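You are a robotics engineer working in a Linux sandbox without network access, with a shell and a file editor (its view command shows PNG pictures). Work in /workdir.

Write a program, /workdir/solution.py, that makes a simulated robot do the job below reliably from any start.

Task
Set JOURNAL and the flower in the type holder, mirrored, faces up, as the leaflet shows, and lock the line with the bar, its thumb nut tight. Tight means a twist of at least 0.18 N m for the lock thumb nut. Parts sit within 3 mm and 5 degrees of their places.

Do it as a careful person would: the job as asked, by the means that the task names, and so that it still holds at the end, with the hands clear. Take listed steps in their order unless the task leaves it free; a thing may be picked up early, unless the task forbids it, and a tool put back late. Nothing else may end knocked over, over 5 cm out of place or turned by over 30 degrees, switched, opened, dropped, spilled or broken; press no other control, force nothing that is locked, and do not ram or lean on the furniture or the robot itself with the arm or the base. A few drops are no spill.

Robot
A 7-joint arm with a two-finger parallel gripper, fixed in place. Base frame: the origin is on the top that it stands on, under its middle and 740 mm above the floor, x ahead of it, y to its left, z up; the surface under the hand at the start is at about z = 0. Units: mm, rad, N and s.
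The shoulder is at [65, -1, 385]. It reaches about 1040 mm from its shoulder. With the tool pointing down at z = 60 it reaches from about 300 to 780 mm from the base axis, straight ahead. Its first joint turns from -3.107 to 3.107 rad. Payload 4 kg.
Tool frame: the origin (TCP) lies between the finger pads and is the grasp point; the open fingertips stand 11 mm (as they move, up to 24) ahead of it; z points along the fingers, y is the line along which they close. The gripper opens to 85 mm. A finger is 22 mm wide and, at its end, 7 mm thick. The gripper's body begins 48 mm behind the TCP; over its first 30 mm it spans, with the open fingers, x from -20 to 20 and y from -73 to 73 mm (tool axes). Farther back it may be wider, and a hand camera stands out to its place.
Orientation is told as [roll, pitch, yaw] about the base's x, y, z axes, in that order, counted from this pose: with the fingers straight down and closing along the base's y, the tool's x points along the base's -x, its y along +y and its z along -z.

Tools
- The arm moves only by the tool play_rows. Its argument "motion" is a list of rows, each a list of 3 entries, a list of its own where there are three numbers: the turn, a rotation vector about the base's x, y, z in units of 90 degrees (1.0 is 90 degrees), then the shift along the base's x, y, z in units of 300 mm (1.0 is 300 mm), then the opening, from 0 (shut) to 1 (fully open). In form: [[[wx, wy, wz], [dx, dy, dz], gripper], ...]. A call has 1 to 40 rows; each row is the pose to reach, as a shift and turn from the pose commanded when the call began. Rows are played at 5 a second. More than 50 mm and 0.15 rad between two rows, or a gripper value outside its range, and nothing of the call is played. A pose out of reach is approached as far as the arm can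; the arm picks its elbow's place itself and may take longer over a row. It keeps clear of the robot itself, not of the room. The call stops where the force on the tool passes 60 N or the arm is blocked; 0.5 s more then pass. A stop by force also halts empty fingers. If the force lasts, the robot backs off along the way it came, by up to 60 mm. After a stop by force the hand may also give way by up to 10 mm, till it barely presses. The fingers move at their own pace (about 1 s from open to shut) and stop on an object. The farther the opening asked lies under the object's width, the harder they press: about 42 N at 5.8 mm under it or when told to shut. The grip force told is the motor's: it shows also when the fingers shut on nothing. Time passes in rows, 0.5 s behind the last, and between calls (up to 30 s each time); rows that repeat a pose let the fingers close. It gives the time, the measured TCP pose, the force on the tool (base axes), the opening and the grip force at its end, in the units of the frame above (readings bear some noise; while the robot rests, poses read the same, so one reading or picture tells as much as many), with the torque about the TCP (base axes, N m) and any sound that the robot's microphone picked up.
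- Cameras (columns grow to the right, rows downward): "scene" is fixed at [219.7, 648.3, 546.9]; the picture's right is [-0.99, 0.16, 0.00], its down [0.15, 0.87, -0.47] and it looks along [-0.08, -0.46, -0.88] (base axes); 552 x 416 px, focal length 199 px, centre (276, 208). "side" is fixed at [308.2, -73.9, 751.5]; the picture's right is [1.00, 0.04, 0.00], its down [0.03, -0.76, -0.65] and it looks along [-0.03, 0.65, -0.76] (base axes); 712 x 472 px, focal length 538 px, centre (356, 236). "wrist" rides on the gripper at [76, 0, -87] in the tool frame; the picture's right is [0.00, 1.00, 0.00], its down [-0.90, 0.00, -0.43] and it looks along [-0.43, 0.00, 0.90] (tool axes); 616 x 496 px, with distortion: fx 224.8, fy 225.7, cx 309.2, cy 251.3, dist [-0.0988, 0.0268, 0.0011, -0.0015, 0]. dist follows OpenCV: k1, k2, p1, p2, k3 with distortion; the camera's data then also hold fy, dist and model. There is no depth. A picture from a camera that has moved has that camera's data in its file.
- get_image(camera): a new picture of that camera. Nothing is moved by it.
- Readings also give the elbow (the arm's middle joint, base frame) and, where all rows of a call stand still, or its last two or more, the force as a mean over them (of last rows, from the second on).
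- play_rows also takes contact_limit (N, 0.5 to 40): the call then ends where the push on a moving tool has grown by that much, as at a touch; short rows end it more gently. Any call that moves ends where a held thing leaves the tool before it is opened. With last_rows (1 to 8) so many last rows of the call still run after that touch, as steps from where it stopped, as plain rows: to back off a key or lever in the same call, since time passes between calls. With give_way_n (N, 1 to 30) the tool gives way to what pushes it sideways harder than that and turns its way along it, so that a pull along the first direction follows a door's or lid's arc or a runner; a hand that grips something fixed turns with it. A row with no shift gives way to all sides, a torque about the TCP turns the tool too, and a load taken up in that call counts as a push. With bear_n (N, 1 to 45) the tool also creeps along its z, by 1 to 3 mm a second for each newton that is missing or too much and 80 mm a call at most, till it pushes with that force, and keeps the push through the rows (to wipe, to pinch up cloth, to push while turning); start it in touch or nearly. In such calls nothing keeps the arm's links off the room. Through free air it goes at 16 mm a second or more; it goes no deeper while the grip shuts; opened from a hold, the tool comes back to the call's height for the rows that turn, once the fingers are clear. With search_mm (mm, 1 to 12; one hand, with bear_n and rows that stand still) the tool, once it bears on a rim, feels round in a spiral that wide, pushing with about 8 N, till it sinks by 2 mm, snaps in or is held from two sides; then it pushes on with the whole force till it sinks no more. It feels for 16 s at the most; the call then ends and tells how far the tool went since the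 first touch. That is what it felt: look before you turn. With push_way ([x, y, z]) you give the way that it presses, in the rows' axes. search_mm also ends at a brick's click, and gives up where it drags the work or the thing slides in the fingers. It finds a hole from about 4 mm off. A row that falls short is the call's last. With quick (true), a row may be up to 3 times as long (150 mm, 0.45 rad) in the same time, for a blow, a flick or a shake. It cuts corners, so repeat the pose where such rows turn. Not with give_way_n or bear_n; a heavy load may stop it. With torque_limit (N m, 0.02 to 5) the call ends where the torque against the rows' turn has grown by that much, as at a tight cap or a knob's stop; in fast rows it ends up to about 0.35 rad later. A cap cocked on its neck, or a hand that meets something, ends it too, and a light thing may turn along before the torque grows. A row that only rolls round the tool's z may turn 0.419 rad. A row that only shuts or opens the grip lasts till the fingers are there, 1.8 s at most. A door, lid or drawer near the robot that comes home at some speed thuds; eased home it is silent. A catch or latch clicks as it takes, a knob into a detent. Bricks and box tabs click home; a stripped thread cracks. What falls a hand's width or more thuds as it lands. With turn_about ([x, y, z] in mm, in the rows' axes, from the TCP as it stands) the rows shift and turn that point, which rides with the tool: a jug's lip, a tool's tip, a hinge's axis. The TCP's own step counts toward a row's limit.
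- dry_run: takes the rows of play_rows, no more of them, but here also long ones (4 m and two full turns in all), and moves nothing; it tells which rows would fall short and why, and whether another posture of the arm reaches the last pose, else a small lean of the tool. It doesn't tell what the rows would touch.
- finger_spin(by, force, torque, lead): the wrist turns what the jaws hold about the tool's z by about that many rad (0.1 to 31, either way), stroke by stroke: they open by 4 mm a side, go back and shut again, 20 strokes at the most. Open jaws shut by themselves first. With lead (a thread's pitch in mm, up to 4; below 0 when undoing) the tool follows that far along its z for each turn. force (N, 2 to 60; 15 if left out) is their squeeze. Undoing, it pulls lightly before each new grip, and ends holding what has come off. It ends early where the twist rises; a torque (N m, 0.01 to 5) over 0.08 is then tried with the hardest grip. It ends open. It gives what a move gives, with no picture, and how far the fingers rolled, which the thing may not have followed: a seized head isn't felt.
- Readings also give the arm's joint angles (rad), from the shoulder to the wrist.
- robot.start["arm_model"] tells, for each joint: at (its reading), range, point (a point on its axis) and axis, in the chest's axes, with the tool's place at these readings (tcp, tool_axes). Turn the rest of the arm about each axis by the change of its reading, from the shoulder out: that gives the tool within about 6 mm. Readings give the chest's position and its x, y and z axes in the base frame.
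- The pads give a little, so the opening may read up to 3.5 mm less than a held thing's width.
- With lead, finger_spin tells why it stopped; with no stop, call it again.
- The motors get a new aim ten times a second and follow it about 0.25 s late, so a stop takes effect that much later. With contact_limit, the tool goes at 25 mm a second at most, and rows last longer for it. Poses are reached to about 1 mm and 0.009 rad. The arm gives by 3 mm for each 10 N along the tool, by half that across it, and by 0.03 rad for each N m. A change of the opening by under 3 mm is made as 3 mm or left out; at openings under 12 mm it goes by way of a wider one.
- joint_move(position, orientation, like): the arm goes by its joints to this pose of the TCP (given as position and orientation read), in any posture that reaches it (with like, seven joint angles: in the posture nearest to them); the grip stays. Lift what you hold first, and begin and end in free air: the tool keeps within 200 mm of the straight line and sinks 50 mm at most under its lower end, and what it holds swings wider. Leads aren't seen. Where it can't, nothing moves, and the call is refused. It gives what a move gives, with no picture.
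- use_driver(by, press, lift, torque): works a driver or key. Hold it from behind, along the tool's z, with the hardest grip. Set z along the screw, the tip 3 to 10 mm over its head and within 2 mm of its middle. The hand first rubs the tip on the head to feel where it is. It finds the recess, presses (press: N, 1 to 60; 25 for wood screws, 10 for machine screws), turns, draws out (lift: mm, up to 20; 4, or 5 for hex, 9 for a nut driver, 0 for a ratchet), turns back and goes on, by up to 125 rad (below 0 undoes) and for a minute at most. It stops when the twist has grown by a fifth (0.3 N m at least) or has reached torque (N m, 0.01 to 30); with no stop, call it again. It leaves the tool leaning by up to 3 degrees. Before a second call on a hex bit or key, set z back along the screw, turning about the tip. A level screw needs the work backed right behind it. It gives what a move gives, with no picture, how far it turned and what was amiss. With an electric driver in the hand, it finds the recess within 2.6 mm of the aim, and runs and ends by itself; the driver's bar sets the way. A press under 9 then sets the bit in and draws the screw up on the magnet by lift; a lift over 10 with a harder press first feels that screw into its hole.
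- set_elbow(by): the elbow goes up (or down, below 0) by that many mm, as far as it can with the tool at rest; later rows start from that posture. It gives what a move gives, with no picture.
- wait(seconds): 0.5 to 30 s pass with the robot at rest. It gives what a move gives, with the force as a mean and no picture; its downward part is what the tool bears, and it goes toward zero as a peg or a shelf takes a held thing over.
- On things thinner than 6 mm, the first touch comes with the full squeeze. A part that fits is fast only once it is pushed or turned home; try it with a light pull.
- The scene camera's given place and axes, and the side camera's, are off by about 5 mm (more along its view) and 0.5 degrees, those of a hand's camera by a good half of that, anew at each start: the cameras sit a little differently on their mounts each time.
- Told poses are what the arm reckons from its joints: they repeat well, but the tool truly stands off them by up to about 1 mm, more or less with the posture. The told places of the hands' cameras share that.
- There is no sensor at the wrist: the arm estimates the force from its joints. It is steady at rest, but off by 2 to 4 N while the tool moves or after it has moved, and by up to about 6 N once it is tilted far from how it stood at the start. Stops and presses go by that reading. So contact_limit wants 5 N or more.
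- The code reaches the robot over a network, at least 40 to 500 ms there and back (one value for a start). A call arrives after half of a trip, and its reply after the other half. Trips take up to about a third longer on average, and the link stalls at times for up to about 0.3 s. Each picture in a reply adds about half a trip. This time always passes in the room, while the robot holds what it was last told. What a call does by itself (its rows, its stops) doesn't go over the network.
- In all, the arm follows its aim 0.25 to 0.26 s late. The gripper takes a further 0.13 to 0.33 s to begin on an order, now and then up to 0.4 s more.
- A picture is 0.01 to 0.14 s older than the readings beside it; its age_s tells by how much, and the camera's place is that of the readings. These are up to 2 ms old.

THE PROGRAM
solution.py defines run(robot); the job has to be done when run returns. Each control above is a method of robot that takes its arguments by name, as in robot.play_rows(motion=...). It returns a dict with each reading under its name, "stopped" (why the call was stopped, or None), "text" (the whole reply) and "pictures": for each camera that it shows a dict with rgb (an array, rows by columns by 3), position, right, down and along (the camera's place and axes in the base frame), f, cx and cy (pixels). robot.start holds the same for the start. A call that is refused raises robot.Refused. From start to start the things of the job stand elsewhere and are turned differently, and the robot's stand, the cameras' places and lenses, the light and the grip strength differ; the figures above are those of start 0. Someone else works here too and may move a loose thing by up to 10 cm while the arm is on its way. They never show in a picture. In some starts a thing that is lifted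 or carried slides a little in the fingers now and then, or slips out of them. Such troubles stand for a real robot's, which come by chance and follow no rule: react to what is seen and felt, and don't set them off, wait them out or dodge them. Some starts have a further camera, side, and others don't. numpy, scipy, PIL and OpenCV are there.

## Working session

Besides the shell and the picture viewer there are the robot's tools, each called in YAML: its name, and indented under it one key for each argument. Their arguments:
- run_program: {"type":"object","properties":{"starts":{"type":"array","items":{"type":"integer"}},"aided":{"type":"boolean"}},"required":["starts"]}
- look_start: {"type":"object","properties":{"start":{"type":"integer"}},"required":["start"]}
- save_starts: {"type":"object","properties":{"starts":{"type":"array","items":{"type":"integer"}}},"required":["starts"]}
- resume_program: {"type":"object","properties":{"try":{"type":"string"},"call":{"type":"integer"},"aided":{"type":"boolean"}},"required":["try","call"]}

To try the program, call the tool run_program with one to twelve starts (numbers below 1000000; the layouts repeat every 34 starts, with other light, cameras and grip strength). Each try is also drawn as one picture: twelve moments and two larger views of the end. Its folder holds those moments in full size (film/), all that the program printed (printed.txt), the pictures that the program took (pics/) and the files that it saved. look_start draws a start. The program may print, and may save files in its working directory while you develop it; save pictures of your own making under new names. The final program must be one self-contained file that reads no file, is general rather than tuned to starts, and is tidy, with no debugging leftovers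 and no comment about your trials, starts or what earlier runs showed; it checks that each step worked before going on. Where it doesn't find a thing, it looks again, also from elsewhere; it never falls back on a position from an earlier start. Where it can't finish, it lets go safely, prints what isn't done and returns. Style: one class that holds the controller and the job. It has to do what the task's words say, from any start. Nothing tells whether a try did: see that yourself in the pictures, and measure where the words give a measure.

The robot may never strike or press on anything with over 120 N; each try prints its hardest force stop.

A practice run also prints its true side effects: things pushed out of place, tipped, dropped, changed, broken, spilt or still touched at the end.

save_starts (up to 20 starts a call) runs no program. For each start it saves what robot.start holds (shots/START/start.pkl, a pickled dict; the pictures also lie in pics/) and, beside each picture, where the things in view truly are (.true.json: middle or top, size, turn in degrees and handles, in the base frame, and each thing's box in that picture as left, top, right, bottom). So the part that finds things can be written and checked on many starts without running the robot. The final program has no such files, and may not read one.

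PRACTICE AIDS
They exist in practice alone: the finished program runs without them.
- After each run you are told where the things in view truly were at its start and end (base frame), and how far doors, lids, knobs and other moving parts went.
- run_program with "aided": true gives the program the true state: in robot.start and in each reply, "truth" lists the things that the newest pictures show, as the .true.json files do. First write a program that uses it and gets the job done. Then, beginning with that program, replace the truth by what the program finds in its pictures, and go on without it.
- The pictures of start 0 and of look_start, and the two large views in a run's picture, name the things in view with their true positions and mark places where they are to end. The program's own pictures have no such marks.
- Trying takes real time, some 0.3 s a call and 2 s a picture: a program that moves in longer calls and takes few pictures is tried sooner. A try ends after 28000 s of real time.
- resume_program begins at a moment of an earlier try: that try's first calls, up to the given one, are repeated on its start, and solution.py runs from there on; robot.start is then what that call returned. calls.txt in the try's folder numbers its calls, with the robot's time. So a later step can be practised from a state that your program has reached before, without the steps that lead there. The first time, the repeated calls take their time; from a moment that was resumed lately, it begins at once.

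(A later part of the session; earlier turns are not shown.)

run_program:
  starts: [136,130,141]
  aided: true

```text
start 136: the program ran to its end; ended at 377 s after 110 calls; force stops 0; side effects: none; picture: runs/027_start136/film.png
truly, at the start (base frame, mm): letter j type middle [385.0, 717.0, 17.0], turned 30.0 degrees; letter o type middle [369.0, 653.0, 17.0], turned 30.0 degrees; letter u type middle [353.0, 588.0, 17.0], turned 30.0 degrees; letter r type middle [409.0, 676.0, 17.0], turned 30.0 degrees; letter n type middle [329.0, 630.0, 17.0], turned 30.0 degrees; letter a type middle [265.0, 649.0, 17.0], turned 30.0 degrees; letter l type middle [289.0, 607.0, 17.0], turned 30.0 degrees; flower type middle [393.0, 611.0, 17.0], turned 30.0 degrees; lock bar middle [142.0, 234.0, 5.0], turned 85.0 degrees; lock thumb nut middle [75.0, 278.0, 6.0], turned 124.0 degrees; letter t type middle [313.0, 565.0, 17.0], turned 30.0 degrees
truly, at the end (base frame, mm): letter j type middle [385.0, 717.0, 17.0], turned 30.0 degrees; letter o type middle [369.0, 653.0, 17.0], turned 30.0 degrees; letter u type middle [353.0, 588.0, 17.0], turned 30.0 degrees; letter r type middle [409.0, 676.0, 17.0], turned 30.0 degrees; letter n type middle [329.0, 630.0, 17.0], turned 30.0 degrees; letter a type middle [265.0, 649.0, 17.0], turned 30.0 degrees; letter l type middle [289.0, 607.0, 17.0], turned 30.0 degrees; flower type middle [393.0, 611.0, 17.0], turned 30.0 degrees; lock bar middle [55.0, 418.0, 44.0], turned 45.0 degrees; lock thumb nut middle [49.0, 411.0, 55.0], turned -33.0 degrees; leaflet middle [-15.0, 686.0, 133.0], turned 53.0 degrees; letter t type middle [313.0, 565.0, 17.0], turned 30.0 degrees; letter d type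 middle [305.0, 672.0, 17.0], turned 30.0 degrees; foil proof board middle [-315.0, 372.0, 2.0], turned 51.0 degrees; type case middle [349.0, 641.0, 6.0], turned 30.0 degrees

start 130: the program ran to its end; ended at 393 s after 142 calls; force stops 0; side effects: none; picture: runs/027_start130/film.png
truly, at the start (base frame, mm): letter j type middle [765.0, 368.0, 17.0], turned -1.0 degrees; letter o type middle [718.0, 321.0, 17.0], turned -1.0 degrees; letter u type middle [671.0, 274.0, 17.0], turned -1.0 degrees; letter r type middle [764.0, 320.0, 17.0], turned -1.0 degrees; letter n type middle [672.0, 322.0, 17.0], turned -1.0 degrees; letter a type middle [627.0, 370.0, 17.0], turned -1.0 degrees; letter l type middle [626.0, 322.0, 17.0], turned -1.0 degrees; flower type middle [717.0, 273.0, 17.0], turned -1.0 degrees; lock bar middle [446.0, 381.0, 5.0], turned -39.0 degrees; lock thumb nut middle [160.0, 99.0, 6.0], turned -90.0 degrees
truly, at the end (base frame, mm): letter j type middle [765.0, 368.0, 17.0], turned -1.0 degrees; letter o type middle [718.0, 321.0, 17.0], turned -1.0 degrees; letter u type middle [671.0, 274.0, 17.0], turned -1.0 degrees; letter r type middle [764.0, 320.0, 17.0], turned -1.0 degrees; letter n type middle [672.0, 322.0, 17.0], turned -1.0 degrees; letter a type middle [627.0, 370.0, 17.0], turned -1.0 degrees; letter l type middle [626.0, 322.0, 17.0], turned -1.0 degrees; flower type middle [717.0, 273.0, 17.0], turned -1.0 degrees; lock bar middle [385.0, 256.0, 44.0], turned 0.0 degrees; lock thumb nut middle [375.0, 256.0, 55.0], turned -26.0 degrees; letter t type middle [625.0, 275.0, 17.0], turned -1.0 degrees; leaflet middle [433.0, 553.0, 133.0], turned -5.0 degrees; letter d type middle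 [673.0, 370.0, 17.0], turned -1.0 degrees; type case middle [695.0, 321.0, 6.0], turned -1.0 degrees; letter e type middle [719.0, 369.0, 17.0], turned -1.0 degrees; foil proof board middle [90.0, 486.0, 2.0], turned 6.0 degrees

start 141: the program ran to its end; ended at 1079 s after 242 calls; force stops 0; side effects: none; picture: runs/027_start141/film.png
truly, at the start (base frame, mm): letter j type middle [853.0, 188.0, 17.0], turned -29.0 degrees; letter o type middle [789.0, 169.0, 17.0], turned -29.0 degrees; letter u type middle [726.0, 149.0, 17.0], turned -29.0 degrees; letter r type middle [830.0, 146.0, 17.0], turned -29.0 degrees; letter n type middle [749.0, 191.0, 17.0], turned -29.0 degrees; letter a type middle [732.0, 255.0, 17.0], turned -29.0 degrees; letter l type middle [709.0, 213.0, 17.0], turned -29.0 degrees; flower type middle [766.0, 127.0, 17.0], turned -29.0 degrees; lock bar middle [239.0, 218.0, 5.0], turned -116.0 degrees; lock thumb nut middle [427.0, 273.0, 6.0], turned -16.0 degrees; letter t type middle [686.0, 171.0, 17.0], turned -29.0 degrees
truly, at the end (base frame, mm): letter j type middle [853.0, 188.0, 17.0], turned -29.0 degrees; letter o type middle [789.0, 169.0, 17.0], turned -29.0 degrees; letter u type middle [726.0, 149.0, 17.0], turned -29.0 degrees; letter r type middle [830.0, 146.0, 17.0], turned -29.0 degrees; letter n type middle [749.0, 191.0, 17.0], turned -29.0 degrees; letter a type middle [732.0, 255.0, 17.0], turned -29.0 degrees; letter l type middle [709.0, 213.0, 17.0], turned -29.0 degrees; flower type middle [766.0, 127.0, 17.0], turned -29.0 degrees; lock bar middle [434.0, 206.0, 44.0], turned 0.0 degrees; lock thumb nut middle [425.0, 206.0, 55.0], turned -3.0 degrees; leaflet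 middle [541.0, 474.0, 133.0], turned -14.0 degrees; letter t type middle [686.0, 171.0, 17.0], turned -29.0 degrees; letter d type middle [772.0, 233.0, 17.0], turned -29.0 degrees; type case middle [769.0, 180.0, 6.0], turned -29.0 degrees; foil proof board middle [140.0, 436.0, 2.0], turned 6.0 degrees; letter e type middle [813.0, 211.0, 17.0], turned -29.0 degrees
```

```bash
cd /workdir && for s in 141 136 130; do echo == $s; grep "finger_spin\|NUT_IS\|LOWER\|GAUGE nut" runs/027_start$s/log.txt | sed 's/ e\[[^]]*\]//; s/finger_spin spin<set_nut//; s/fingers //; s/ o .* j / j /' | cut -c1-170 | tail -n +2; done
```

```text
== 141
   GAUGE nut [0.96] (-69.8 0.6 68.1|104.0 t0.3) held [ 0.3   0.   26.61] TRUE (-71.0 0.9 68.0|27.9 t0.0) tilt 0 dev [ 1.21 -0.32  0.09]
   LOWER -4.9
73 118s  [424.2, 206.2, 81.1]  F [1.8, -0.4, -1.5] j 0.2 -0.4 0.4 j7 -0.9 ['rolled: 2.601', 'strokes: 2']
76 133s  [425.4, 206.1, 78.4]  F [-0.3, 0.5, -1.4] j 0.2 -0.4 0.4 j7 -0.9 ['rolled: 2.601', 'strokes: 2']
79 148s  [425.5, 206.0, 77.2]  F [0.2, -0.1, -0.6] j 0.2 -0.4 0.4 j7 -0.9 ['rolled: 2.601', 'strokes: 2']
82 163s  [425.2, 206.2, 77.7]  F [0.4, 0.1, 0.1] j 0.2 -0.4 0.4 j7 -0.9 ['rolled: 2.601', 'strokes: 2']
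85 178s  [425.1, 206.3, 77.4]  F [0.0, 1.9, -1.6] j 0.2 -0.4 0.4 j7 -0.9 ['rolled: 2.601', 'strokes: 2']
88 193s  [425.5, 205.6, 77.8]  F [2.1, 1.0, -1.9] j 0.2 -0.4 0.4 j7 -0.9 ['rolled: 2.601', 'strokes: 2']
91 208s  [425.4, 205.9, 77.9]  F [1.0, 0.9, -0.8] j 0.2 -0.4 0.4 j7 -0.9 ['rolled: 2.601', 'strokes: 2']
94 223s  [425.6, 205.8, 77.5]  F [0.6, 0.0, -1.0] j 0.2 -0.4 0.4 j7 -0.9 ['rolled: 2.601', 'strokes: 2']
97 238s  [425.4, 206.1, 77.1]  F [0.6, -0.7, -1.7] j 0.2 -0.4 0.4 j7 -0.9 ['rolled: 2.601', 'strokes: 2']
100 253s  [425.3, 206.0, 77.6]  F [0.5, 3.1, 0.3] j 0.2 -0.4 0.4 j7 -0.9 ['rolled: 2.601', 'strokes: 2']
103 267s  [425.3, 206.4, 77.9]  F [1.0, 1.8, 0.4] j 0.2 -0.4 0.4 j7 -0.9 ['rolled: 2.601', 'strokes: 2']
106 282s  [425.3, 206.4, 77.6]  F [0.9, 0.9, 0.1] j 0.2 -0.4 0.4 j7 -0.9 ['rolled: 2.601', 'strokes: 2']
109 297s  [425.2, 206.2, 77.2]  F [0.4, 0.8, -1.3] j 0.2 -0.4 0.4 j7 -0.9 ['rolled: 2.601', 'strokes: 2']
112 312s  [425.0, 206.3, 77.5]  F [0.7, -0.5, -1.0] j 0.2 -0.4 0.4 j7 -0.9 ['rolled: 2.601', 'strokes: 2']
115 345s  [425.1, 205.7, 78.2]  F [0.5, 0.7, 0.5] j -0.0 0.0 0.4 j7 -0.2 ['rolled: 2.601', 'strokes: 4']
118 359s  [425.4, 205.9, 77.6]  F [0.0, 0.3, -0.7] j 0.2 -0.4 0.4 j7 -0.9 ['rolled: 2.601', 'strokes: 2']
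121 376s  [424.8, 206.4, 77.5]  F [0.9, 0.5, -0.9] j 0.2 -0.4 0.4 j7 -0.9 ['rolled: 2.601', 'strokes: 2']
124 391s  [424.9, 206.3, 77.9]  F [1.4, -0.4, -0.7] j 0.2 -0.4 0.4 j7 -0.9 ['rolled: 2.601', 'strokes: 2']
127 432s  [425.4, 205.7, 77.2]  F [1.4, 0.4, 0.8] j 0.2 -0.4 0.4 j7 -0.9 ['rolled: 2.496', 'strokes: 6', 'stopped: it turns too hard, or the strokes slip, at about 0.23 N
131 464s  [425.0, 206.9, 78.4]  F [1.8, -0.3, -0.9] j -0.3 0.6 0.5 j7 0.7 ['rolled: -2.601', 'strokes: 3']
134 482s  [424.7, 206.4, 78.5]  F [1.4, -0.3, -2.0] j -0.3 0.6 0.4 j7 0.7 ['rolled: -2.601', 'strokes: 2']
137 500s  [425.3, 205.8, 78.6]  F [1.0, 1.2, -0.8] j -0.3 0.6 0.5 j7 0.7 ['rolled: -2.601', 'strokes: 2']
141 519s  [425.0, 206.1, 77.8]  F [1.2, 0.1, -0.2] j 0.2 -0.4 0.4 j7 -0.9 ['rolled: 2.601', 'strokes: 2']
144 536s  [424.6, 206.5, 77.5]  F [1.6, 0.5, -1.4] j 0.2 -0.4 0.4 j7 -0.9 ['rolled: 2.601', 'strokes: 2']
147 552s  [425.0, 206.1, 77.6]  F [1.6, -0.3, -1.6] j 0.2 -0.4 0.4 j7 -0.9 ['rolled: 2.601', 'strokes: 2']
150 587s  [425.1, 205.9, 77.5]  F [1.0, -0.7, 0.5] j 0.2 -0.4 0.4 j7 -0.9 ['rolled: 2.601', 'strokes: 5']
153 602s  [424.9, 206.0, 77.7]  F [1.4, 0.1, -1.0] j 0.2 -0.4 0.4 j7 -0.9 ['rolled: 2.601', 'strokes: 2']
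156 618s  [424.9, 205.9, 77.8]  F [0.4, -0.1, -1.6] j 0.2 -0.4 0.4 j7 -0.9 ['rolled: 2.601', 'strokes: 2']
159 635s  [424.5, 206.5, 77.6]  F [1.1, -0.5, -1.5] j 0.2 -0.4 0.4 j7 -0.9 ['rolled: 2.601', 'strokes: 2']
162 650s  [424.4, 206.5, 77.1]  F [0.0, -1.0, 0.4] j 0.2 -0.4 0.4 j7 -0.9 ['rolled: 2.601', 'strokes: 2']
165 666s  [425.1, 206.4, 78.1]  F [2.2, 0.2, -0.4] j 0.2 -0.4 0.4 j7 -0.9 ['rolled: 2.601', 'strokes: 2']
168 681s  [425.3, 206.4, 77.7]  F [2.1, 0.4, -0.3] j 0.2 -0.4 0.4 j7 -0.9 ['rolled: 2.601', 'strokes: 2']
171 696s  [425.1, 206.7, 77.5]  F [0.7, -0.8, -0.3] j 0.2 -0.4 0.4 j7 -0.9 ['rolled: 2.601', 'strokes: 2']
174 712s  [425.1, 205.7, 77.4]  F [0.6, 0.3, -1.5] j 0.2 -0.4 0.4 j7 -0.9 ['rolled: 2.601', 'strokes: 2']
177 728s  [425.6, 205.5, 77.6]  F [2.6, 0.7, -1.2] j 0.2 -0.4 0.4 j7 -0.9 ['rolled: 2.601', 'strokes: 2']
180 752s  [424.9, 205.1, 77.4]  F [2.6, -1.1, -0.5] j 0.1 -0.2 0.4 j7 -0.6 ['rolled: 2.601', 'strokes: 3']
183 766s  [424.9, 206.5, 77.2]  F [1.7, 0.0, -1.2] j 0.2 -0.4 0.4 j7 -0.9 ['rolled: 2.601', 'strokes: 2']
186 781s  [425.3, 206.3, 77.5]  F [1.9, -0.3, -0.3] j 0.2 -0.4 0.4 j7 -0.9 ['rolled: 2.601', 'strokes: 2']
189 797s  [426.6, 206.2, 78.0]  F [2.8, 0.7, 1.0] j 0.2 -0.4 0.4 j7 -0.9 ['rolled: 2.601', 'strokes: 2']
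192 812s  [424.0, 206.4, 77.7]  F [1.9, 0.2, 2.8] j 0.2 -0.4 0.4 j7 -0.9 ['rolled: 2.601', 'strokes: 2']
195 829s  [424.9, 206.4, 77.6]  F [1.4, 1.2, 1.2] j 0.2 -0.4 0.4 j7 -0.9 ['rolled: 2.601', 'strokes: 2']
198 845s  [425.0, 206.6, 77.3]  F [2.1, -0.9, -2.2] j 0.2 -0.4 0.4 j7 -0.9 ['rolled: 2.601', 'strokes: 2']
201 862s  [425.2, 206.5, 77.7]  F [2.6, -0.8, -0.9] j 0.2 -0.4 0.4 j7 -0.9 ['rolled: 2.601', 'strokes: 2']
204 879s  [425.6, 205.7, 77.5]  F [1.5, -0.4, 0.6] j 0.2 -0.4 0.4 j7 -0.9 ['rolled: 2.601', 'strokes: 2']
207 895s  [425.9, 205.7, 77.8]  F [0.6, -1.1, -1.2] j 0.2 -0.4 0.4 j7 -0.9 ['rolled: 2.601', 'strokes: 2']
210 911s  [424.2, 206.1, 77.5]  F [0.0, 0.7, -1.1] j 0.2 -0.4 0.4 j7 -0.9 ['rolled: 2.601', 'strokes: 2']
213 945s  [424.8, 206.2, 77.5]  F [2.5, -0.1, -0.9] j 0.2 -0.4 0.4 j7 -0.9 ['rolled: 2.601', 'strokes: 5']
216 961s  [424.7, 206.2, 77.5]  F [0.7, -0.2, -0.6] j 0.2 -0.4 0.4 j7 -0.9 ['rolled: 2.601', 'strokes: 2']
219 978s  [423.9, 206.3, 77.8]  F [-0.1, 0.4, -1.7] j 0.2 -0.4 0.4 j7 -0.9 ['rolled: 2.601', 'strokes: 2']
222 994s  [425.3, 205.9, 78.0]  F [1.5, -1.6, -1.0] j 0.2 -0.4 0.4 j7 -0.9 ['rolled: 2.601', 'strokes: 2']
225 1011s  [425.2, 206.2, 77.5]  F [1.5, -1.0, -1.0] j 0.2 -0.4 0.4 j7 -0.9 ['rolled: 2.601', 'strokes: 2']
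228 1028s  [425.3, 206.1, 77.1]  F [1.3, 0.1, -0.5] j 0.2 -0.4 0.4 j7 -0.9 ['rolled: 2.601', 'strokes: 2']
231 1046s  [425.3, 205.8, 77.6]  F [1.0, 1.2, -0.1] j 0.2 -0.4 0.4 j7 -0.9 ['rolled: 2.601', 'strokes: 2']
234 1067s  [425.3, 206.1, 77.7]  F [1.8, -0.1, -1.4] j -0.3 0.5 0.4 j7 0.6 ['rolled: 0.908', 'strokes: 2', 'stopped: the twist at the wrist rose to the torque asked for']
   NUT_IS_DOWN True
== 136
   LOWER -19.8
   GAUGE nut [0.94] (-70.0 0.5 67.8|121.0 t0.2) held [ 0.06  0.   26.61] TRUE (-69.9 1.3 68.0|-54.0 t0.0) tilt 0 dev [-0.14 -0.88 -0.21]
   LOWER -0.6
   GAUGE nut [0.93] (-69.8 -0.2 59.7|120.9 t0.2) held [ 0.57  0.   25.87] TRUE (-69.9 -0.1 60.0|-54.0 t0.0) tilt 0 dev [ 0.1  -0.12 -0.27]
   LOWER -4.8
57 113s  [48.6, 410.8, 80.8]  F [0.0, -0.4, 1.3] j 0.0 -0.1 0.4 j7 -1.2 ['rolled: 2.601', 'strokes: 2']
60 129s  [49.3, 410.4, 77.5]  F [0.7, -0.6, 0.1] j 0.1 -0.2 0.4 j7 -1.1 ['rolled: 2.601', 'strokes: 2']
63 144s  [49.1, 410.6, 77.8]  F [-1.0, 0.9, 0.5] j 0.1 -0.2 0.4 j7 -1.1 ['rolled: 2.601', 'strokes: 2']
66 160s  [49.4, 410.5, 77.2]  F [0.0, 0.5, 1.3] j 0.1 -0.2 0.4 j7 -1.1 ['rolled: 2.601', 'strokes: 2']
69 176s  [48.9, 410.7, 77.1]  F [0.1, 0.7, 1.5] j 0.1 -0.2 0.4 j7 -1.1 ['rolled: 2.601', 'strokes: 2']
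72 191s  [49.2, 410.4, 78.3]  F [0.4, -0.4, 0.6] j 0.1 -0.2 0.4 j7 -1.1 ['rolled: 2.601', 'strokes: 2']
75 208s  [48.7, 410.4, 77.9]  F [0.6, -0.1, 1.7] j 0.1 -0.2 0.4 j7 -1.1 ['rolled: 2.601', 'strokes: 2']
78 224s  [49.1, 410.3, 76.5]  F [0.2, 0.6, 1.1] j 0.1 -0.2 0.4 j7 -1.1 ['rolled: 2.601', 'strokes: 2']
81 239s  [49.1, 410.3, 77.7]  F [-0.5, -0.6, 0.4] j 0.1 -0.2 0.4 j7 -1.1 ['rolled: 2.601', 'strokes: 2']
84 255s  [48.9, 410.5, 78.2]  F [-0.5, 0.1, 0.2] j 0.1 -0.2 0.4 j7 -1.1 ['rolled: 2.601', 'strokes: 2']
87 270s  [48.9, 410.3, 77.7]  F [-0.3, 0.2, 1.3] j 0.1 -0.2 0.4 j7 -1.1 ['rolled: 2.601', 'strokes: 2']
90 286s  [49.2, 410.3, 77.5]  F [0.0, -0.6, 0.6] j 0.1 -0.2 0.4 j7 -1.1 ['rolled: 2.601', 'strokes: 2']
93 301s  [48.7, 410.2, 77.8]  F [-0.2, -0.4, 0.4] j 0.1 -0.2 0.4 j7 -1.1 ['rolled: 2.601', 'strokes: 2']
96 317s  [49.6, 410.8, 77.7]  F [0.4, 0.0, 0.9] j 0.1 -0.2 0.4 j7 -1.1 ['rolled: 2.601', 'strokes: 2']
99 343s  [48.9, 410.6, 77.7]  F [-0.6, -0.6, 0.8] j -0.1 0.2 0.4 j7 -0.5 ['rolled: 2.601', 'strokes: 4']
102 363s  [48.8, 410.5, 77.3]  F [0.5, -0.8, 1.0] j -0.3 0.6 0.4 j7 0.1 ['rolled: 0.628', 'strokes: 2', 'stopped: the twist at the wrist rose to the torque asked for']
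   NUT_IS_DOWN True
== 130
   LOWER -0.4
   GAUGE nut [0.96] (-69.3 -0.7 68.2|113.9 t0.3) held [-0.66 -0.   26.61] TRUE (-69.8 -0.4 69.0|-6.0 t0.0) tilt 0 dev [ 0.57 -0.3  -0.81]
   LOWER -5.5
89 123s  [374.4, 257.3, 80.7]  F [-0.2, 1.0, 0.8] j 0.1 -0.1 0.4 j7 -1.2 ['rolled: 2.601', 'strokes: 2']
92 138s  [374.0, 256.3, 77.9]  F [0.3, 1.0, 1.0] j 0.1 -0.3 0.4 j7 -1.0 ['rolled: 2.601', 'strokes: 2']
95 153s  [374.6, 256.0, 77.8]  F [1.0, 1.2, 0.3] j 0.2 -0.3 0.4 j7 -1.0 ['rolled: 2.601', 'strokes: 2']
98 168s  [374.5, 256.1, 77.4]  F [-0.1, 1.6, 1.4] j 0.2 -0.4 0.4 j7 -1.0 ['rolled: 2.601', 'strokes: 2']
101 183s  [375.3, 255.3, 77.7]  F [-0.6, 1.4, 0.9] j 0.2 -0.4 0.4 j7 -0.9 ['rolled: 2.601', 'strokes: 2']
104 198s  [374.5, 256.0, 77.4]  F [-1.8, 1.2, 1.0] j 0.2 -0.4 0.4 j7 -0.9 ['rolled: 2.601', 'strokes: 2']
107 213s  [374.7, 256.0, 77.5]  F [-0.6, -0.3, 0.8] j 0.2 -0.4 0.4 j7 -0.9 ['rolled: 2.601', 'strokes: 2']
110 228s  [374.5, 256.2, 77.6]  F [0.9, 0.4, -0.1] j 0.2 -0.4 0.4 j7 -0.9 ['rolled: 2.601', 'strokes: 2']
113 243s  [374.8, 255.7, 77.9]  F [-0.6, 0.3, 0.5] j 0.2 -0.4 0.4 j7 -0.9 ['rolled: 2.601', 'strokes: 2']
116 258s  [374.7, 255.5, 77.6]  F [-1.1, 1.8, 0.8] j 0.2 -0.4 0.4 j7 -0.9 ['rolled: 2.601', 'strokes: 2']
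119 272s  [374.8, 255.6, 77.0]  F [-1.3, 1.1, 0.7] j 0.2 -0.4 0.4 j7 -0.9 ['rolled: 2.601', 'strokes: 2']
122 287s  [374.5, 255.9, 77.6]  F [0.2, 1.6, 1.0] j 0.2 -0.4 0.4 j7 -0.9 ['rolled: 2.601', 'strokes: 2']
125 302s  [374.3, 256.1, 77.4]  F [-0.2, 1.4, 0.0] j 0.2 -0.4 0.4 j7 -0.9 ['rolled: 2.601', 'strokes: 2']
128 317s  [374.8, 255.7, 77.8]  F [0.6, 1.3, 0.9] j 0.2 -0.4 0.4 j7 -0.9 ['rolled: 2.601', 'strokes: 2']
131 351s  [374.5, 256.7, 78.0]  F [0.0, 0.1, 1.3] j -0.2 0.4 0.4 j7 0.3 ['rolled: 2.601', 'strokes: 4']
134 380s  [374.2, 256.2, 77.0]  F [-1.4, -0.8, 0.5] j -0.1 0.2 0.3 j7 -0.1 ['rolled: 1.03', 'strokes: 4', 'stopped: the twist at the wrist rose to the torque asked for']
   NUT_IS_DOWN True
```

```bash
cd /workdir && wc -l core.py && cat mk.sh
```

```text
1222 core.py
#!/bin/bash
cd /workdir
if [ "$1" = final ]; then cp core.py solution.py; else cat core.py debug.py ${1:-dev.py} > solution.py; fi
python -c "import ast;ast.parse(open('solution.py').read())"
```

```bash
cd /workdir && sed -n 1,420p core.py
```

```text
"""Sets JOURNAL and the flower in the type holder and locks the line with the bar and its thumb nut."""
from collections import Counter
from contextlib import suppress
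from itertools import product
from types import SimpleNamespace as Record

import cv2
import numpy as np
from scipy.ndimage import binary_opening, distance_transform_edt, map_coordinates, maximum_filter
from scipy.optimize import least_squares
from scipy.spatial.transform import Rotation

# ---------------------------------------------------------------- poses (4 x 4, mm)


def wrap(angle):
    return (angle + np.pi) % (2 * np.pi) - np.pi


def pose(at=(0, 0, 0), turn=(0, 0, 0)):
    result = np.eye(4)
    result[:3, :3], result[:3, 3] = Rotation.from_rotvec(turn).as_matrix(), at
    return result


def shift(x=0.0, y=0.0, z=0.0):
    return pose((x, y, z))


def upright(at, yaw):
    return pose(at, (0, 0, yaw))


def hand(at, yaw, lean=0.0):
    """The tool, fingers down, its camera on the side yaw, the fingers leaning toward that side."""
    return upright(at, yaw) @ pose(turn=(0, -lean, 0)) @ pose(turn=(np.pi, 0, 0))


def apply(frame, points):
    return np.asarray(points, float) @ frame[:3, :3].T + frame[:3, 3]


def turn_of(frame):
    return Rotation.from_matrix(frame[:3, :3]).as_rotvec()


def yaw_of(frame):
    return np.arctan2(frame[1, 0], frame[0, 0])


def distance(a, b):
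    return np.linalg.norm((a - b)[:3, 3])


def close_to(frame, others, within=20):
    return any(np.linalg.norm((frame - other)[:2, 3]) < within for other in others)


def raised(frame, by):
    return shift(z=by) @ frame


def blend(a, b, share):
    result = pose(turn=share * turn_of(b @ inv(a))) @ a
    result[:3, 3] = a[:3, 3] + share * (b - a)[:3, 3]
    return result


inv = np.linalg.inv
SHOULDER = np.array([60.0, 0.0, 385.0])
UPPER_ARM, FOREARM, WRIST_BEHIND_TCP = 420.8, 314.5, 309.5


def bearing(point):
    return np.arctan2(point[1] - SHOULDER[1], point[0] - SHOULDER[0])


def wrist_twist(tool):
    """About the angle of the last joint with the elbow up."""
    return wrap(yaw_of(tool) - bearing(apply(tool, (0, 0, -WRIST_BEHIND_TCP))))


def stretch(tool):
    return np.linalg.norm(apply(tool, (0, 0, -WRIST_BEHIND_TCP)) - SHOULDER)


def wrist_bend(tool):
    """About the angle between the forearm and the tool with the elbow up."""
    wrist, far = apply(tool, (0, 0, -WRIST_BEHIND_TCP)), stretch(tool)
    rise = np.arcsin((wrist - SHOULDER)[2] / far) - np.arccos(np.clip((far ** 2 + FOREARM ** 2 - UPPER_ARM ** 2) / (2 * far * FOREARM), -1, 1))
    return np.arccos(tool[:3, 2] @ (np.cos(rise) * np.cos(bearing(wrist)), np.cos(rise) * np.sin(bearing(wrist)), np.sin(rise)))


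def strain(tool):
    """A cost that grows toward the ends of the arm's reach, with room to lift, and of the last joints' ranges."""
    twist, bend, far = abs(wrist_twist(tool)), wrist_bend(tool), stretch(tool)
    near = min(far, stretch(raised(tool, 80)))
    return 0.04 * twist ** 2 + 0.05 * max(0, far - 712, 280 - near) + 3 * max(0, bend - 1.6) + 10 * (twist > 2.75 or near < 250 or far > 730)


# ---------------------------------------------------------------- the things, in their own frames


def box(x, y, z):
    return np.array([[a, b, c] for a in x for b in y for c in z], float)


def block(length, width, height, margin=0):
    x, y = length / 2 + margin, width / 2 + margin
    return box((-x, x), (-y, y), (0, height))


def ring(radius, z, x=0.0, y=0.0, count=24):
    t = np.arange(count) * 2 * np.pi / count
    return np.c_[x + radius * np.cos(t), y + radius * np.sin(t), np.full(count, z)]


def drum(radius, first, last):
    return apply(pose((0, 0, 12.25), (0, np.pi / 2, 0)), np.vstack([ring(radius, first), ring(radius, last)]))


def arc(radius, x, y, first, last):
    return [(x + radius * np.cos(t), y + radius * np.sin(t)) for t in np.radians(np.linspace(first, last, 13))]


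def type_shape(width, lines=(), dots=()):
    body = block(width, 17, 23)
    gold = [np.vstack([ring(1.4, 23, *a, 8), ring(1.4, 23, *b, 8)]) for line in lines for a, b in zip(line, line[1:])]
    gold += [ring(radius, 23, x, y) for radius, x, y in dots]
    blobs = [(body, BRASS), (body[1::2], FACE)] + [(points, GOLD) for points in gold]
    return Record(size=(width, 17, 23), half=(width / 2 + 1, 9.5), level=23, weights=(0.5, 0.5, 6), blobs=blobs)


def fallen_shape(size, colour, weights, on_side=False):
    """A part that has fallen over; a type on its side has its face toward +x."""
    return Record(size=size, half=(size[0] / 2 + 14, size[1] / 2 + 7), level=size[2], weights=weights, on_side=on_side,
                  blobs=[(block(*size), colour)])


def face(shape, weights):
    return Record(half=(shape.size[0] / 2 - 0.3, 8.2), level=shape.level, weights=weights, blobs=shape.blobs)


def hole(radius, level):
    return Record(half=(radius + 4.4, radius + 3.6), level=level, weights=(0, 0, 1), blobs=[(ring(radius, level), (0, 0, -0.2))])


# Pictures are compared in tints: log red/green, log green/blue and a little log brightness, against the background's.
TINT = np.array([[1, -1, 0], [0, 1, -1], [0, 0.15, 0]], np.float32).T
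WOOD, STEEL, LABEL, NAVY = (0.22, 0.08, -0.17), (-0.06, -0.15, -0.07), (0.02, 0, -0.02), (-0.22, -0.42, -0.17)
BEECH, BRASS, FACE, GOLD = (0.14, 0.1, -0.04), (0.25, 0.48, -0.11), (-0.11, -0.18, -0.11), (-0.05, 0.33, 0.08)

# The holder's x runs from the stud to the closed end; the label lies on its -y side.
HOLDER = Record(half=(128, 44), level=28, weights=(1, 1, 1), blobs=[
    (box((-119.5, 119.5), (-34.6, 34.6), (0, 28)), WOOD), (box((26, 100.3), (-31.2, -18.9), (28,)), LABEL),
    (box((-94.2, -30.3), (-15, 15), (28, 43)), STEEL), (box((-30.3, 103.2), (-15, 15), (28, 50)), STEEL)])
CASE = Record(half=(112, 95), level=11, weights=(1, 0, 0), blobs=[(box((-100, 100), (-82.5, 82.5), (0, 11)), BEECH)])
SHAPES = {
    "J": type_shape(11.1, [[(-2.55, 5.6)] + arc(3, 0.45, -2.6, 180, 360)]),
    "O": type_shape(16.4, [arc(5.7, 0, 0, 0, 180), arc(5.7, 0, 0, 180, 360)]),
    "U": type_shape(15, [[(-5, 5.7)] + arc(5, 0, -0.9, 180, 360) + [(5, 5.7)]]),
    "R": type_shape(14, [[(4.3, -5.7), (4.3, 5.5)] + arc(3, -1.3, 2.5, 90, 270) + [(4.3, -0.5)], [(-0.5, -0.5), (-4.3, -6)]]),
    "N": type_shape(15.7, [[(-5.3, 5.7), (-5.3, -5.7), (5.3, 5.7), (5.3, -5.7)]]),
    "A": type_shape(17.3, [[(-6.3, -5.9), (0, 5.5), (6.3, -5.9)], [(-4.4, -2.6), (4.4, -2.6)]]),
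    "L": type_shape(12, [[(2.6, 5.7), (2.6, -5.7), (-4.1, -5.7)]]),
    "flower": type_shape(19, dots=[(1.75, 0, 0)] + [(2.25, x, y) for x, y, _ in ring(4.9, 0, count=6)]),
    "D": type_shape(14, [[(4.4, -5.7), (4.4, 5.7)] + arc(5.7, 0.7, 0, 90, 270) + [(4.4, -5.7)]]),
    "E": type_shape(13, [[(-3.7, 5.7), (3.7, 5.7), (3.7, -5.7), (-3.7, -5.7)], [(-2.5, 0), (3.7, 0)]]),
    "T": type_shape(13, [[(-4.6, 5.7), (4.6, 5.7)], [(0, 5.7), (0, -5.7)]]),
    "bar": Record(size=(59.5, 16.6, 9), half=(37, 15), level=9, weights=(1, 1, 0.5), blobs=[
        (box((-29.75, 29.75), (-8.3, 8.3), (0, 9)), NAVY), (ring(3.3, 9, -10), (-0.05, -0.15, -0.25))]),
    "nut": Record(size=(24.5, 24.5, 12), half=(19, 19), level=12, weights=(1, 1, 0.4), blobs=[
        (ring(12.25, 12), (-0.04, -0.14, -0.03)), (ring(3.1, 12), (-0.01, -0.05, -0.22))]),
}
LINE = ["J", "O", "U", "R", "N", "A", "L", "flower"]
SPARES = ["D", "E", "T"]
TYPES = LINE + SPARES
# Fallen things go by their kind and size; which letter a fallen type bears is seen once it stands again.
FALLEN = {("type", size): fallen_shape(size, BRASS, (0, 1, 0.7), size[2] < 23)
          for width in (15, 11, 13, 17, 19) for size in ((21, 17, width), (21, width, 17), (width, 17, 23))}
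FALLEN["bar", (9, 59.5, 16.6)] = fallen_shape((9, 59.5, 16.6), NAVY, (1, 1, 0.5))
ASKEW, NUT_ON_RIM, NUT_OVERTURNED = ("type", (17, 17, 23)), ("nut", (12, 24.5, 24.5)), ("overturned nut", (24.5, 24.5, 12))
FALLEN.update({name: fallen_shape(name[1], STEEL, (1, 1, 0.4), name == NUT_OVERTURNED) for name in (NUT_ON_RIM, NUT_OVERTURNED)})
FALLEN[NUT_ON_RIM].blobs = [(drum(9.75, -6, -3), STEEL), (drum(12.25, -3, 6), STEEL)]  # the boss, its underside, toward -x
SHAPES.update(FALLEN)
# How parts look between the fingers, and in the channel, where their outlines are lost.
IN_HAND = {name: face(SHAPES[name], (0, 1, 1.5)) for name in LINE}
IN_HAND.update(bar=hole(3.3, 9), nut=hole(3.1, 12))
FACES = {name: face(SHAPES[name], (0.5, 0.5, 6)) for name in TYPES}
SYMMETRY = {"O": np.pi / 2, "N": np.pi, "flower": np.pi}
FLOOR, STUD, STUD_TOP = 40, -70.2, 60
BAR_HOLE = shift(-10)
SEATS = {name: shift(x, 0, FLOOR) for name, x in zip(LINE + ["bar"], (87.1, 73.3, 57.4, 42.8, 27.7, 10.9, -3.9, -19.5, STUD + 9.9))}
SEATS["nut"] = shift(STUD, 0, FLOOR + 9)
HOLDER_BOXES = [(0, 0, (239, 69.2, 28)), (36.5, 0, (133.6, 30, 50)), (-62.2, 0, (64, 30, 43)), (STUD, 0, (6, 6, STUD_TOP))]
CASE_BOXES = [(0, 0, (200, 165, 5)), (97, 0, (6, 165, 11)), (-97, 0, (6, 165, 11)), (0, 79.5, (200, 6, 11)), (0, -79.5, (200, 6, 11))]
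ROBOT_PLATE = (shift(12.5, 45, 82), (220, 366, 26))  # it overhangs the table, so far above and below its middle
MAP_REACH, MAP_STEP = 1000, 5
CLEARANCE = 10
HOVER = shift(-25, 0, -75)

# ---------------------------------------------------------------- grasps


def tip_reach(opening):
    return np.interp(opening, (0, 25, 35, 60, 85), (24, 23.6, 22.8, 18.6, 11))


def hand_points(opening):
    """Points all over the outside of the hand, in the tool's frame."""
    y, tip, across = opening / 2, tip_reach(opening), np.linspace(-11, 11, 5)
    fingers = [box(across, (y, y + 4, y + 7), (tip,)), box(across, (y, y + 13), tip - np.array([9, 18, 27])),
               box((-15, 0, 15), (y + 20,), (tip - 35,)), box((-18, 0, 18), (min(y + 32, 70), min(y + 43, 73)), (tip - 50, tip - 75))]
    fingers = np.vstack(fingers)
    camera, wrist = box((-55, -20, 40, 70, 100), (-40, 0, 40), (-82, -125)), [ring(50, z, count=8) for z in (-190, -260, -340)]
    return np.vstack([fingers, fingers * [1, -1, 1], camera, *wrist])


def overhang(name, tool):
    """How far the fingers stand out beyond the face of a type that is to meet its neighbour."""
    return apply(tool, box((-11, 11), (0,), (12, 24)))[:, 0].max() - SHAPES[name].size[0] / 2


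def plain_grasps(name):
    """Ways to take a part, in its own frame; with those that fit it can go straight to its seat."""
    length, width, tall = SHAPES[name].size
    height = 12.5 if name in TYPES else 4 if name == "bar" else max(3, tall - 17)
    for turn in degrees(0, 345, 15) if name == "nut" else degrees(0, 270, 90):
        lengthwise = name != "nut" and abs(np.sin(turn)) > 0.5
        span = length if lengthwise else width
        for lean in 0.05 * np.arange(-14, 15):
            tool, slight = hand((0, 0, 0), 0, lean), abs(lean) < 0.16
            tips = apply(tool, box((-11, 11), (0,), (tip_reach(span),)))
            low = tips[tips[:, 2].argmin()]
            x = -tips[:, 0].mean() if slight else -low[0] - 4 * np.sign(lean)
            tool = upright((0, 0, 0), turn) @ shift(x, 0, height - low[2]) @ tool
            if name == "bar" and not lengthwise:
                tool = BAR_HOLE @ tool
            if slight and not lengthwise and name in LINE[1:]:
                tool = shift(-overhang(name, tool) - 1) @ tool
            fits = not lengthwise and {"bar": slight, "nut": lean == 0}.get(name, name not in FALLEN)
            yield Record(tool=tool, cost=2 * abs(lean), span=span, opening=span + 16, fits=fits, rough=False, tipped=np.eye(4))


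def rough_grasps(name):
    """Ways to get any hold of a part that lies against something, so as to put it down in the open."""
    length, width, tall = SHAPES[name].size
    for turn, side, height in product(degrees(0, 345, 15), (0, 7, -7), (3, 11.5)):
        span = length * abs(np.sin(turn)) + width * abs(np.cos(turn))
        if height < tall - 1 and span < 30:
            tool = hand((0, 0, height), turn) @ shift(side, 0, -tip_reach(span))
            cost = 1.2 + 0.05 * abs(side) + 0.5 * abs(np.sin(2 * turn)) + 2 / (tall - height)
            yield Record(tool=tool, cost=cost, span=span, opening=span + 22, fits=False, rough=True, tipped=np.eye(4))


def righting_grasps(name):
    """Ways to take a fallen part and tip it over its -x edge, with the fingertips off the table before and after."""
    shape = FALLEN[name]
    length, width, tall = shape.size
    angle, ways = (np.pi / 2, [(np.pi, 0.92, 0), (0, -0.65, 0)]) if shape.on_side else (0.92, [(0, 0, 0), (np.pi, 0.46, 0)])
    if name == NUT_OVERTURNED:
        ways = [(np.pi, 1.05, spin) for spin in degrees(0, 330, 30)]
    for turn, lean, spin in ways:
        z = 2.5 + 11 * np.sin(abs(lean)) if lean else tall / 2 - 4
        x = (2.5 + 11 * np.sin(angle - abs(lean)) - z * np.cos(angle)) / np.sin(angle) - length / 2
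        spun = upright((0, 0, 0), spin)
        yield Record(tool=spun @ hand((x, 0, z), turn, lean) @ shift(z=-tip_reach(width)), cost=0, span=width, opening=width + 16,
                     fits=True, rough=False, tipped=pose((-length / 2, 0, 0), (0, -angle, 0)) @ shift(length / 2) @ inv(spun))


def grasps(name):
    return [*plain_grasps(name), *rough_grasps(name), *(righting_grasps(name) if name in FALLEN else ())]


# ---------------------------------------------------------------- pictures


def project(view, points, camera=None):
    q = apply(inv(view.camera if camera is None else camera), points)
    depth = np.maximum(q[..., 2], 0.42 * np.linalg.norm(q, axis=-1))
    x, y = q[..., 0] / depth, q[..., 1] / depth
    k1, k2, p1, p2, k3 = view.dist
    r = x * x + y * y
    gain = 1 + r * (k1 + r * (k2 + r * k3))
    bent = [x * gain + 2 * p1 * x * y + p2 * (r + 2 * x * x), y * gain + p1 * (r + 2 * y * y) + 2 * p2 * x * y]
    return np.stack(bent, -1) * view.focal + view.centre


def clear_of_hand(view, pixels):
    u, v = pixels[..., 0], pixels[..., 1]
    return (u > 2) & (u < 613) & (v > 3) & (v < view.last_row + 0.4 * np.maximum(abs(u - 309) - 90, 0))


def flatten(view, image, plane, half, step):
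    """Resamples an image onto the x-y plane of a frame; also tells which cells the camera sees."""
    x, y = np.meshgrid(*(np.arange(-round(h / step), round(h / step) + 1) * step for h in half))
    pixels = project(view, apply(plane, np.stack([x, y, 0 * x], -1))).astype(np.float32)
    return cv2.remap(image, pixels, None, cv2.INTER_CUBIC, borderMode=cv2.BORDER_REPLICATE), clear_of_hand(view, pixels)


def render(shape, eye, step):
    """How a shape, seen from the point eye, should look in the plane at its level."""
    size = np.round(np.array(shape.half) / step).astype(int)
    pattern = np.zeros((3 * (2 * size[1] + 1), 3 * (2 * size[0] + 1), 3), np.float32)
    for points, colour in shape.blobs:
        flat = eye[:2] + (points[:, :2] - eye[:2]) * ((shape.level - eye[2]) / (points[:, 2:] - eye[2]))
        corners = np.round(16 * (3 * (flat / step + size) + 1)).astype(np.int32)
        cv2.fillConvexPoly(pattern, cv2.convexHull(corners), colour, shift=4)
    return cv2.GaussianBlur(pattern, (0, 0), 2.5)[1::3, 1::3] * np.float32(shape.weights)


def softened(view, shape, near, step):
    pixel = distance(view.camera, near) / view.focal[0]
    return cv2.GaussianBlur(view.tint, (0, 0), max(0.3, 0.4 * step / pixel)) * np.float32(shape.weights)


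def match(view, shape, near, reach, step, turns, count=1):
    """The best poses of a shape within reach of the pose near, turned about its z by one of the turns."""
    image, found = softened(view, shape, near, step), []
    for turn in turns:
        frame = near @ pose(turn=(0, 0, turn))
        pattern = render(shape, (inv(frame) @ view.camera)[:3, 3], step)
        flat, seen = flatten(view, image, frame @ shift(z=shape.level), np.array(shape.half) + reach, step)
        score = cv2.matchTemplate(flat, pattern, cv2.TM_CCOEFF_NORMED)
        h, w = pattern.shape[0] // 2, pattern.shape[1] // 2
        score[cv2.blur(seen.astype(np.float32), pattern.shape[1::-1])[h:-h, w:-w] < 0.9] = -1
        for _ in range(count):
            r, c = np.unravel_index(score.argmax(), score.shape)
            found.append(Record(score=score[r, c], pose=frame @ shift((c - score.shape[1] // 2) * step, (r - score.shape[0] // 2) * step)))
            cv2.circle(score, (int(c), int(r)), min(h, w) * 2, -1, -1)
    best = []
    for f in sorted(found, key=lambda f: -f.score):
        if len(best) < count and all(distance(f.pose, b.pose) > 2 * min(shape.half) for b in best):
            best.append(f)
    return best


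def refine(views, shape, near, freedom, step=0.5):
    """Polishes a match; freedom tells by how much it may shift (mm) and turn (rad) about the middle of its top."""
    freedom = np.array(freedom, float)
    free, top = freedom > 0, near @ shift(z=shape.level)
    images = [softened(view, shape, near, step) for view in views]

    def unit(image):
        image = (image - image.mean((0, 1))).ravel().astype(float)
        return image / (np.linalg.norm(image) + 1e-9)

    def plane(x):
        change = np.zeros(6)
        change[free] = x * freedom[free]
        return top @ pose(change[:3], change[3:])

    def residuals(x):
        return np.concatenate([unit(flatten(view, image, plane(x), shape.half, step)[0]) - pattern
                               for view, image, pattern in zip(views, images, patterns)] + [0.02 * x])

    def slopes(x):
        return np.array([residuals(x + e) - residuals(x - e) for e in 0.03 * np.eye(len(x))]).T / 0.06

    x = np.zeros(free.sum())
    for _ in range(2):
        patterns = [unit(render(shape, (inv(plane(x)) @ view.camera)[:3, 3] + (0, 0, shape.level), step)) for view in views]
        fit = least_squares(residuals, x, slopes, max_nfev=12, xtol=1e-3, ftol=1e-4)
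        x = fit.x
    return Record(score=1 - fit.cost / len(views), pose=plane(x) @ shift(z=-shape.level))


def degrees(first, last, step):
    return np.radians(np.arange(first, last + step / 2, step))


def spot_holder(view):
    below = shift(*view.camera[:2, 3])
    turns = np.r_[degrees(-8, 8, 2), degrees(172, 188, 2)]
    found = [match(view, HOLDER, f.pose, 40, 2.5, turns)[0] for f in match(view, HOLDER, below, 500, 7, degrees(0, 175, 7.5), 3)]
    return max(found, key=lambda f: f.score * (250 < np.linalg.norm(f.pose[:2, 3]) < 800))


def brass_spots(view, near, reach, table):
    """Places on the table, round the point near, above which brass shows."""
    flat, seen = flatten(view, view.tint[..., 1], shift(*near[:2, 3], 22), (reach, reach), 2)
    brass = cv2.GaussianBlur(flat, (0, 0), 2) - table[1]
    peaks = np.argwhere((brass == maximum_filter(brass, 9)) & (brass > 0.2) & seen)
    return [shift(*(near[:2, 3] + 2 * peak[::-1] - reach)) for peak in peaks]


def read_types(view, spots):
    """The types that stand at these spots: name and pose."""
    found = []
    for spot in spots:
        guesses = [(name, match(view, SHAPES[name], spot, 15, 0.9, degrees(0, 345, 15))[0]) for name in TYPES]
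        for name, guess in sorted(guesses, key=lambda g: -g[1].score)[:3]:
            f = refine([view], SHAPES[name], guess.pose, (3, 3, 0, 0, 0, 0.3), 0.8)
            found.append(((f.score + refine([view], FACES[name], f.pose, (1, 1, 0, 0, 0, 0.1), 0.8).score) / 2, name, f.pose))
    types = {}
    for score, name, place in sorted(found, key=lambda f: -f[0]):
        if score > 0.7 and name not in types and all(distance(place, other) > 10 for other in types.values()):
            types[name] = place
    return types


def face_to_front(views, shape, place, table):
    """The pose of a type on its side, turned so that the less brassy of its ends lies toward +x."""
    length, width, tall = shape.size

    def brassiness(way):
        end = way @ pose((length / 2, 0, tall / 2), (0, np.pi / 2, 0))
        view = max(views, key=lambda v: (inv(end) @ v.camera)[2, 3])
        if (inv(end) @ view.camera)[2, 3] < 60:
            return 0.42
        tints = flatten(view, view.tint, end, (tall / 2 - 2, width / 2 - 2), 0.5)[0] - table
        return np.percentile(tints @ (1, 0.5, 0), 35)

    return min((place, place @ upright((0, 0, 0), np.pi)), key=brassiness)


def stands_out(view, name, place, table):
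    """Whether the middle of a part at that place differs from the table in tint as it should; the nut mirrors the room."""
    top = flatten(view, view.tint[..., 1], place @ shift(z=SHAPES[name].level), (5, 5), 1)[0]
    return (np.median(top) - table[1]) / SHAPES[name].blobs[0][1][1] > (0.2 if "nut" in name else 0.55)
```

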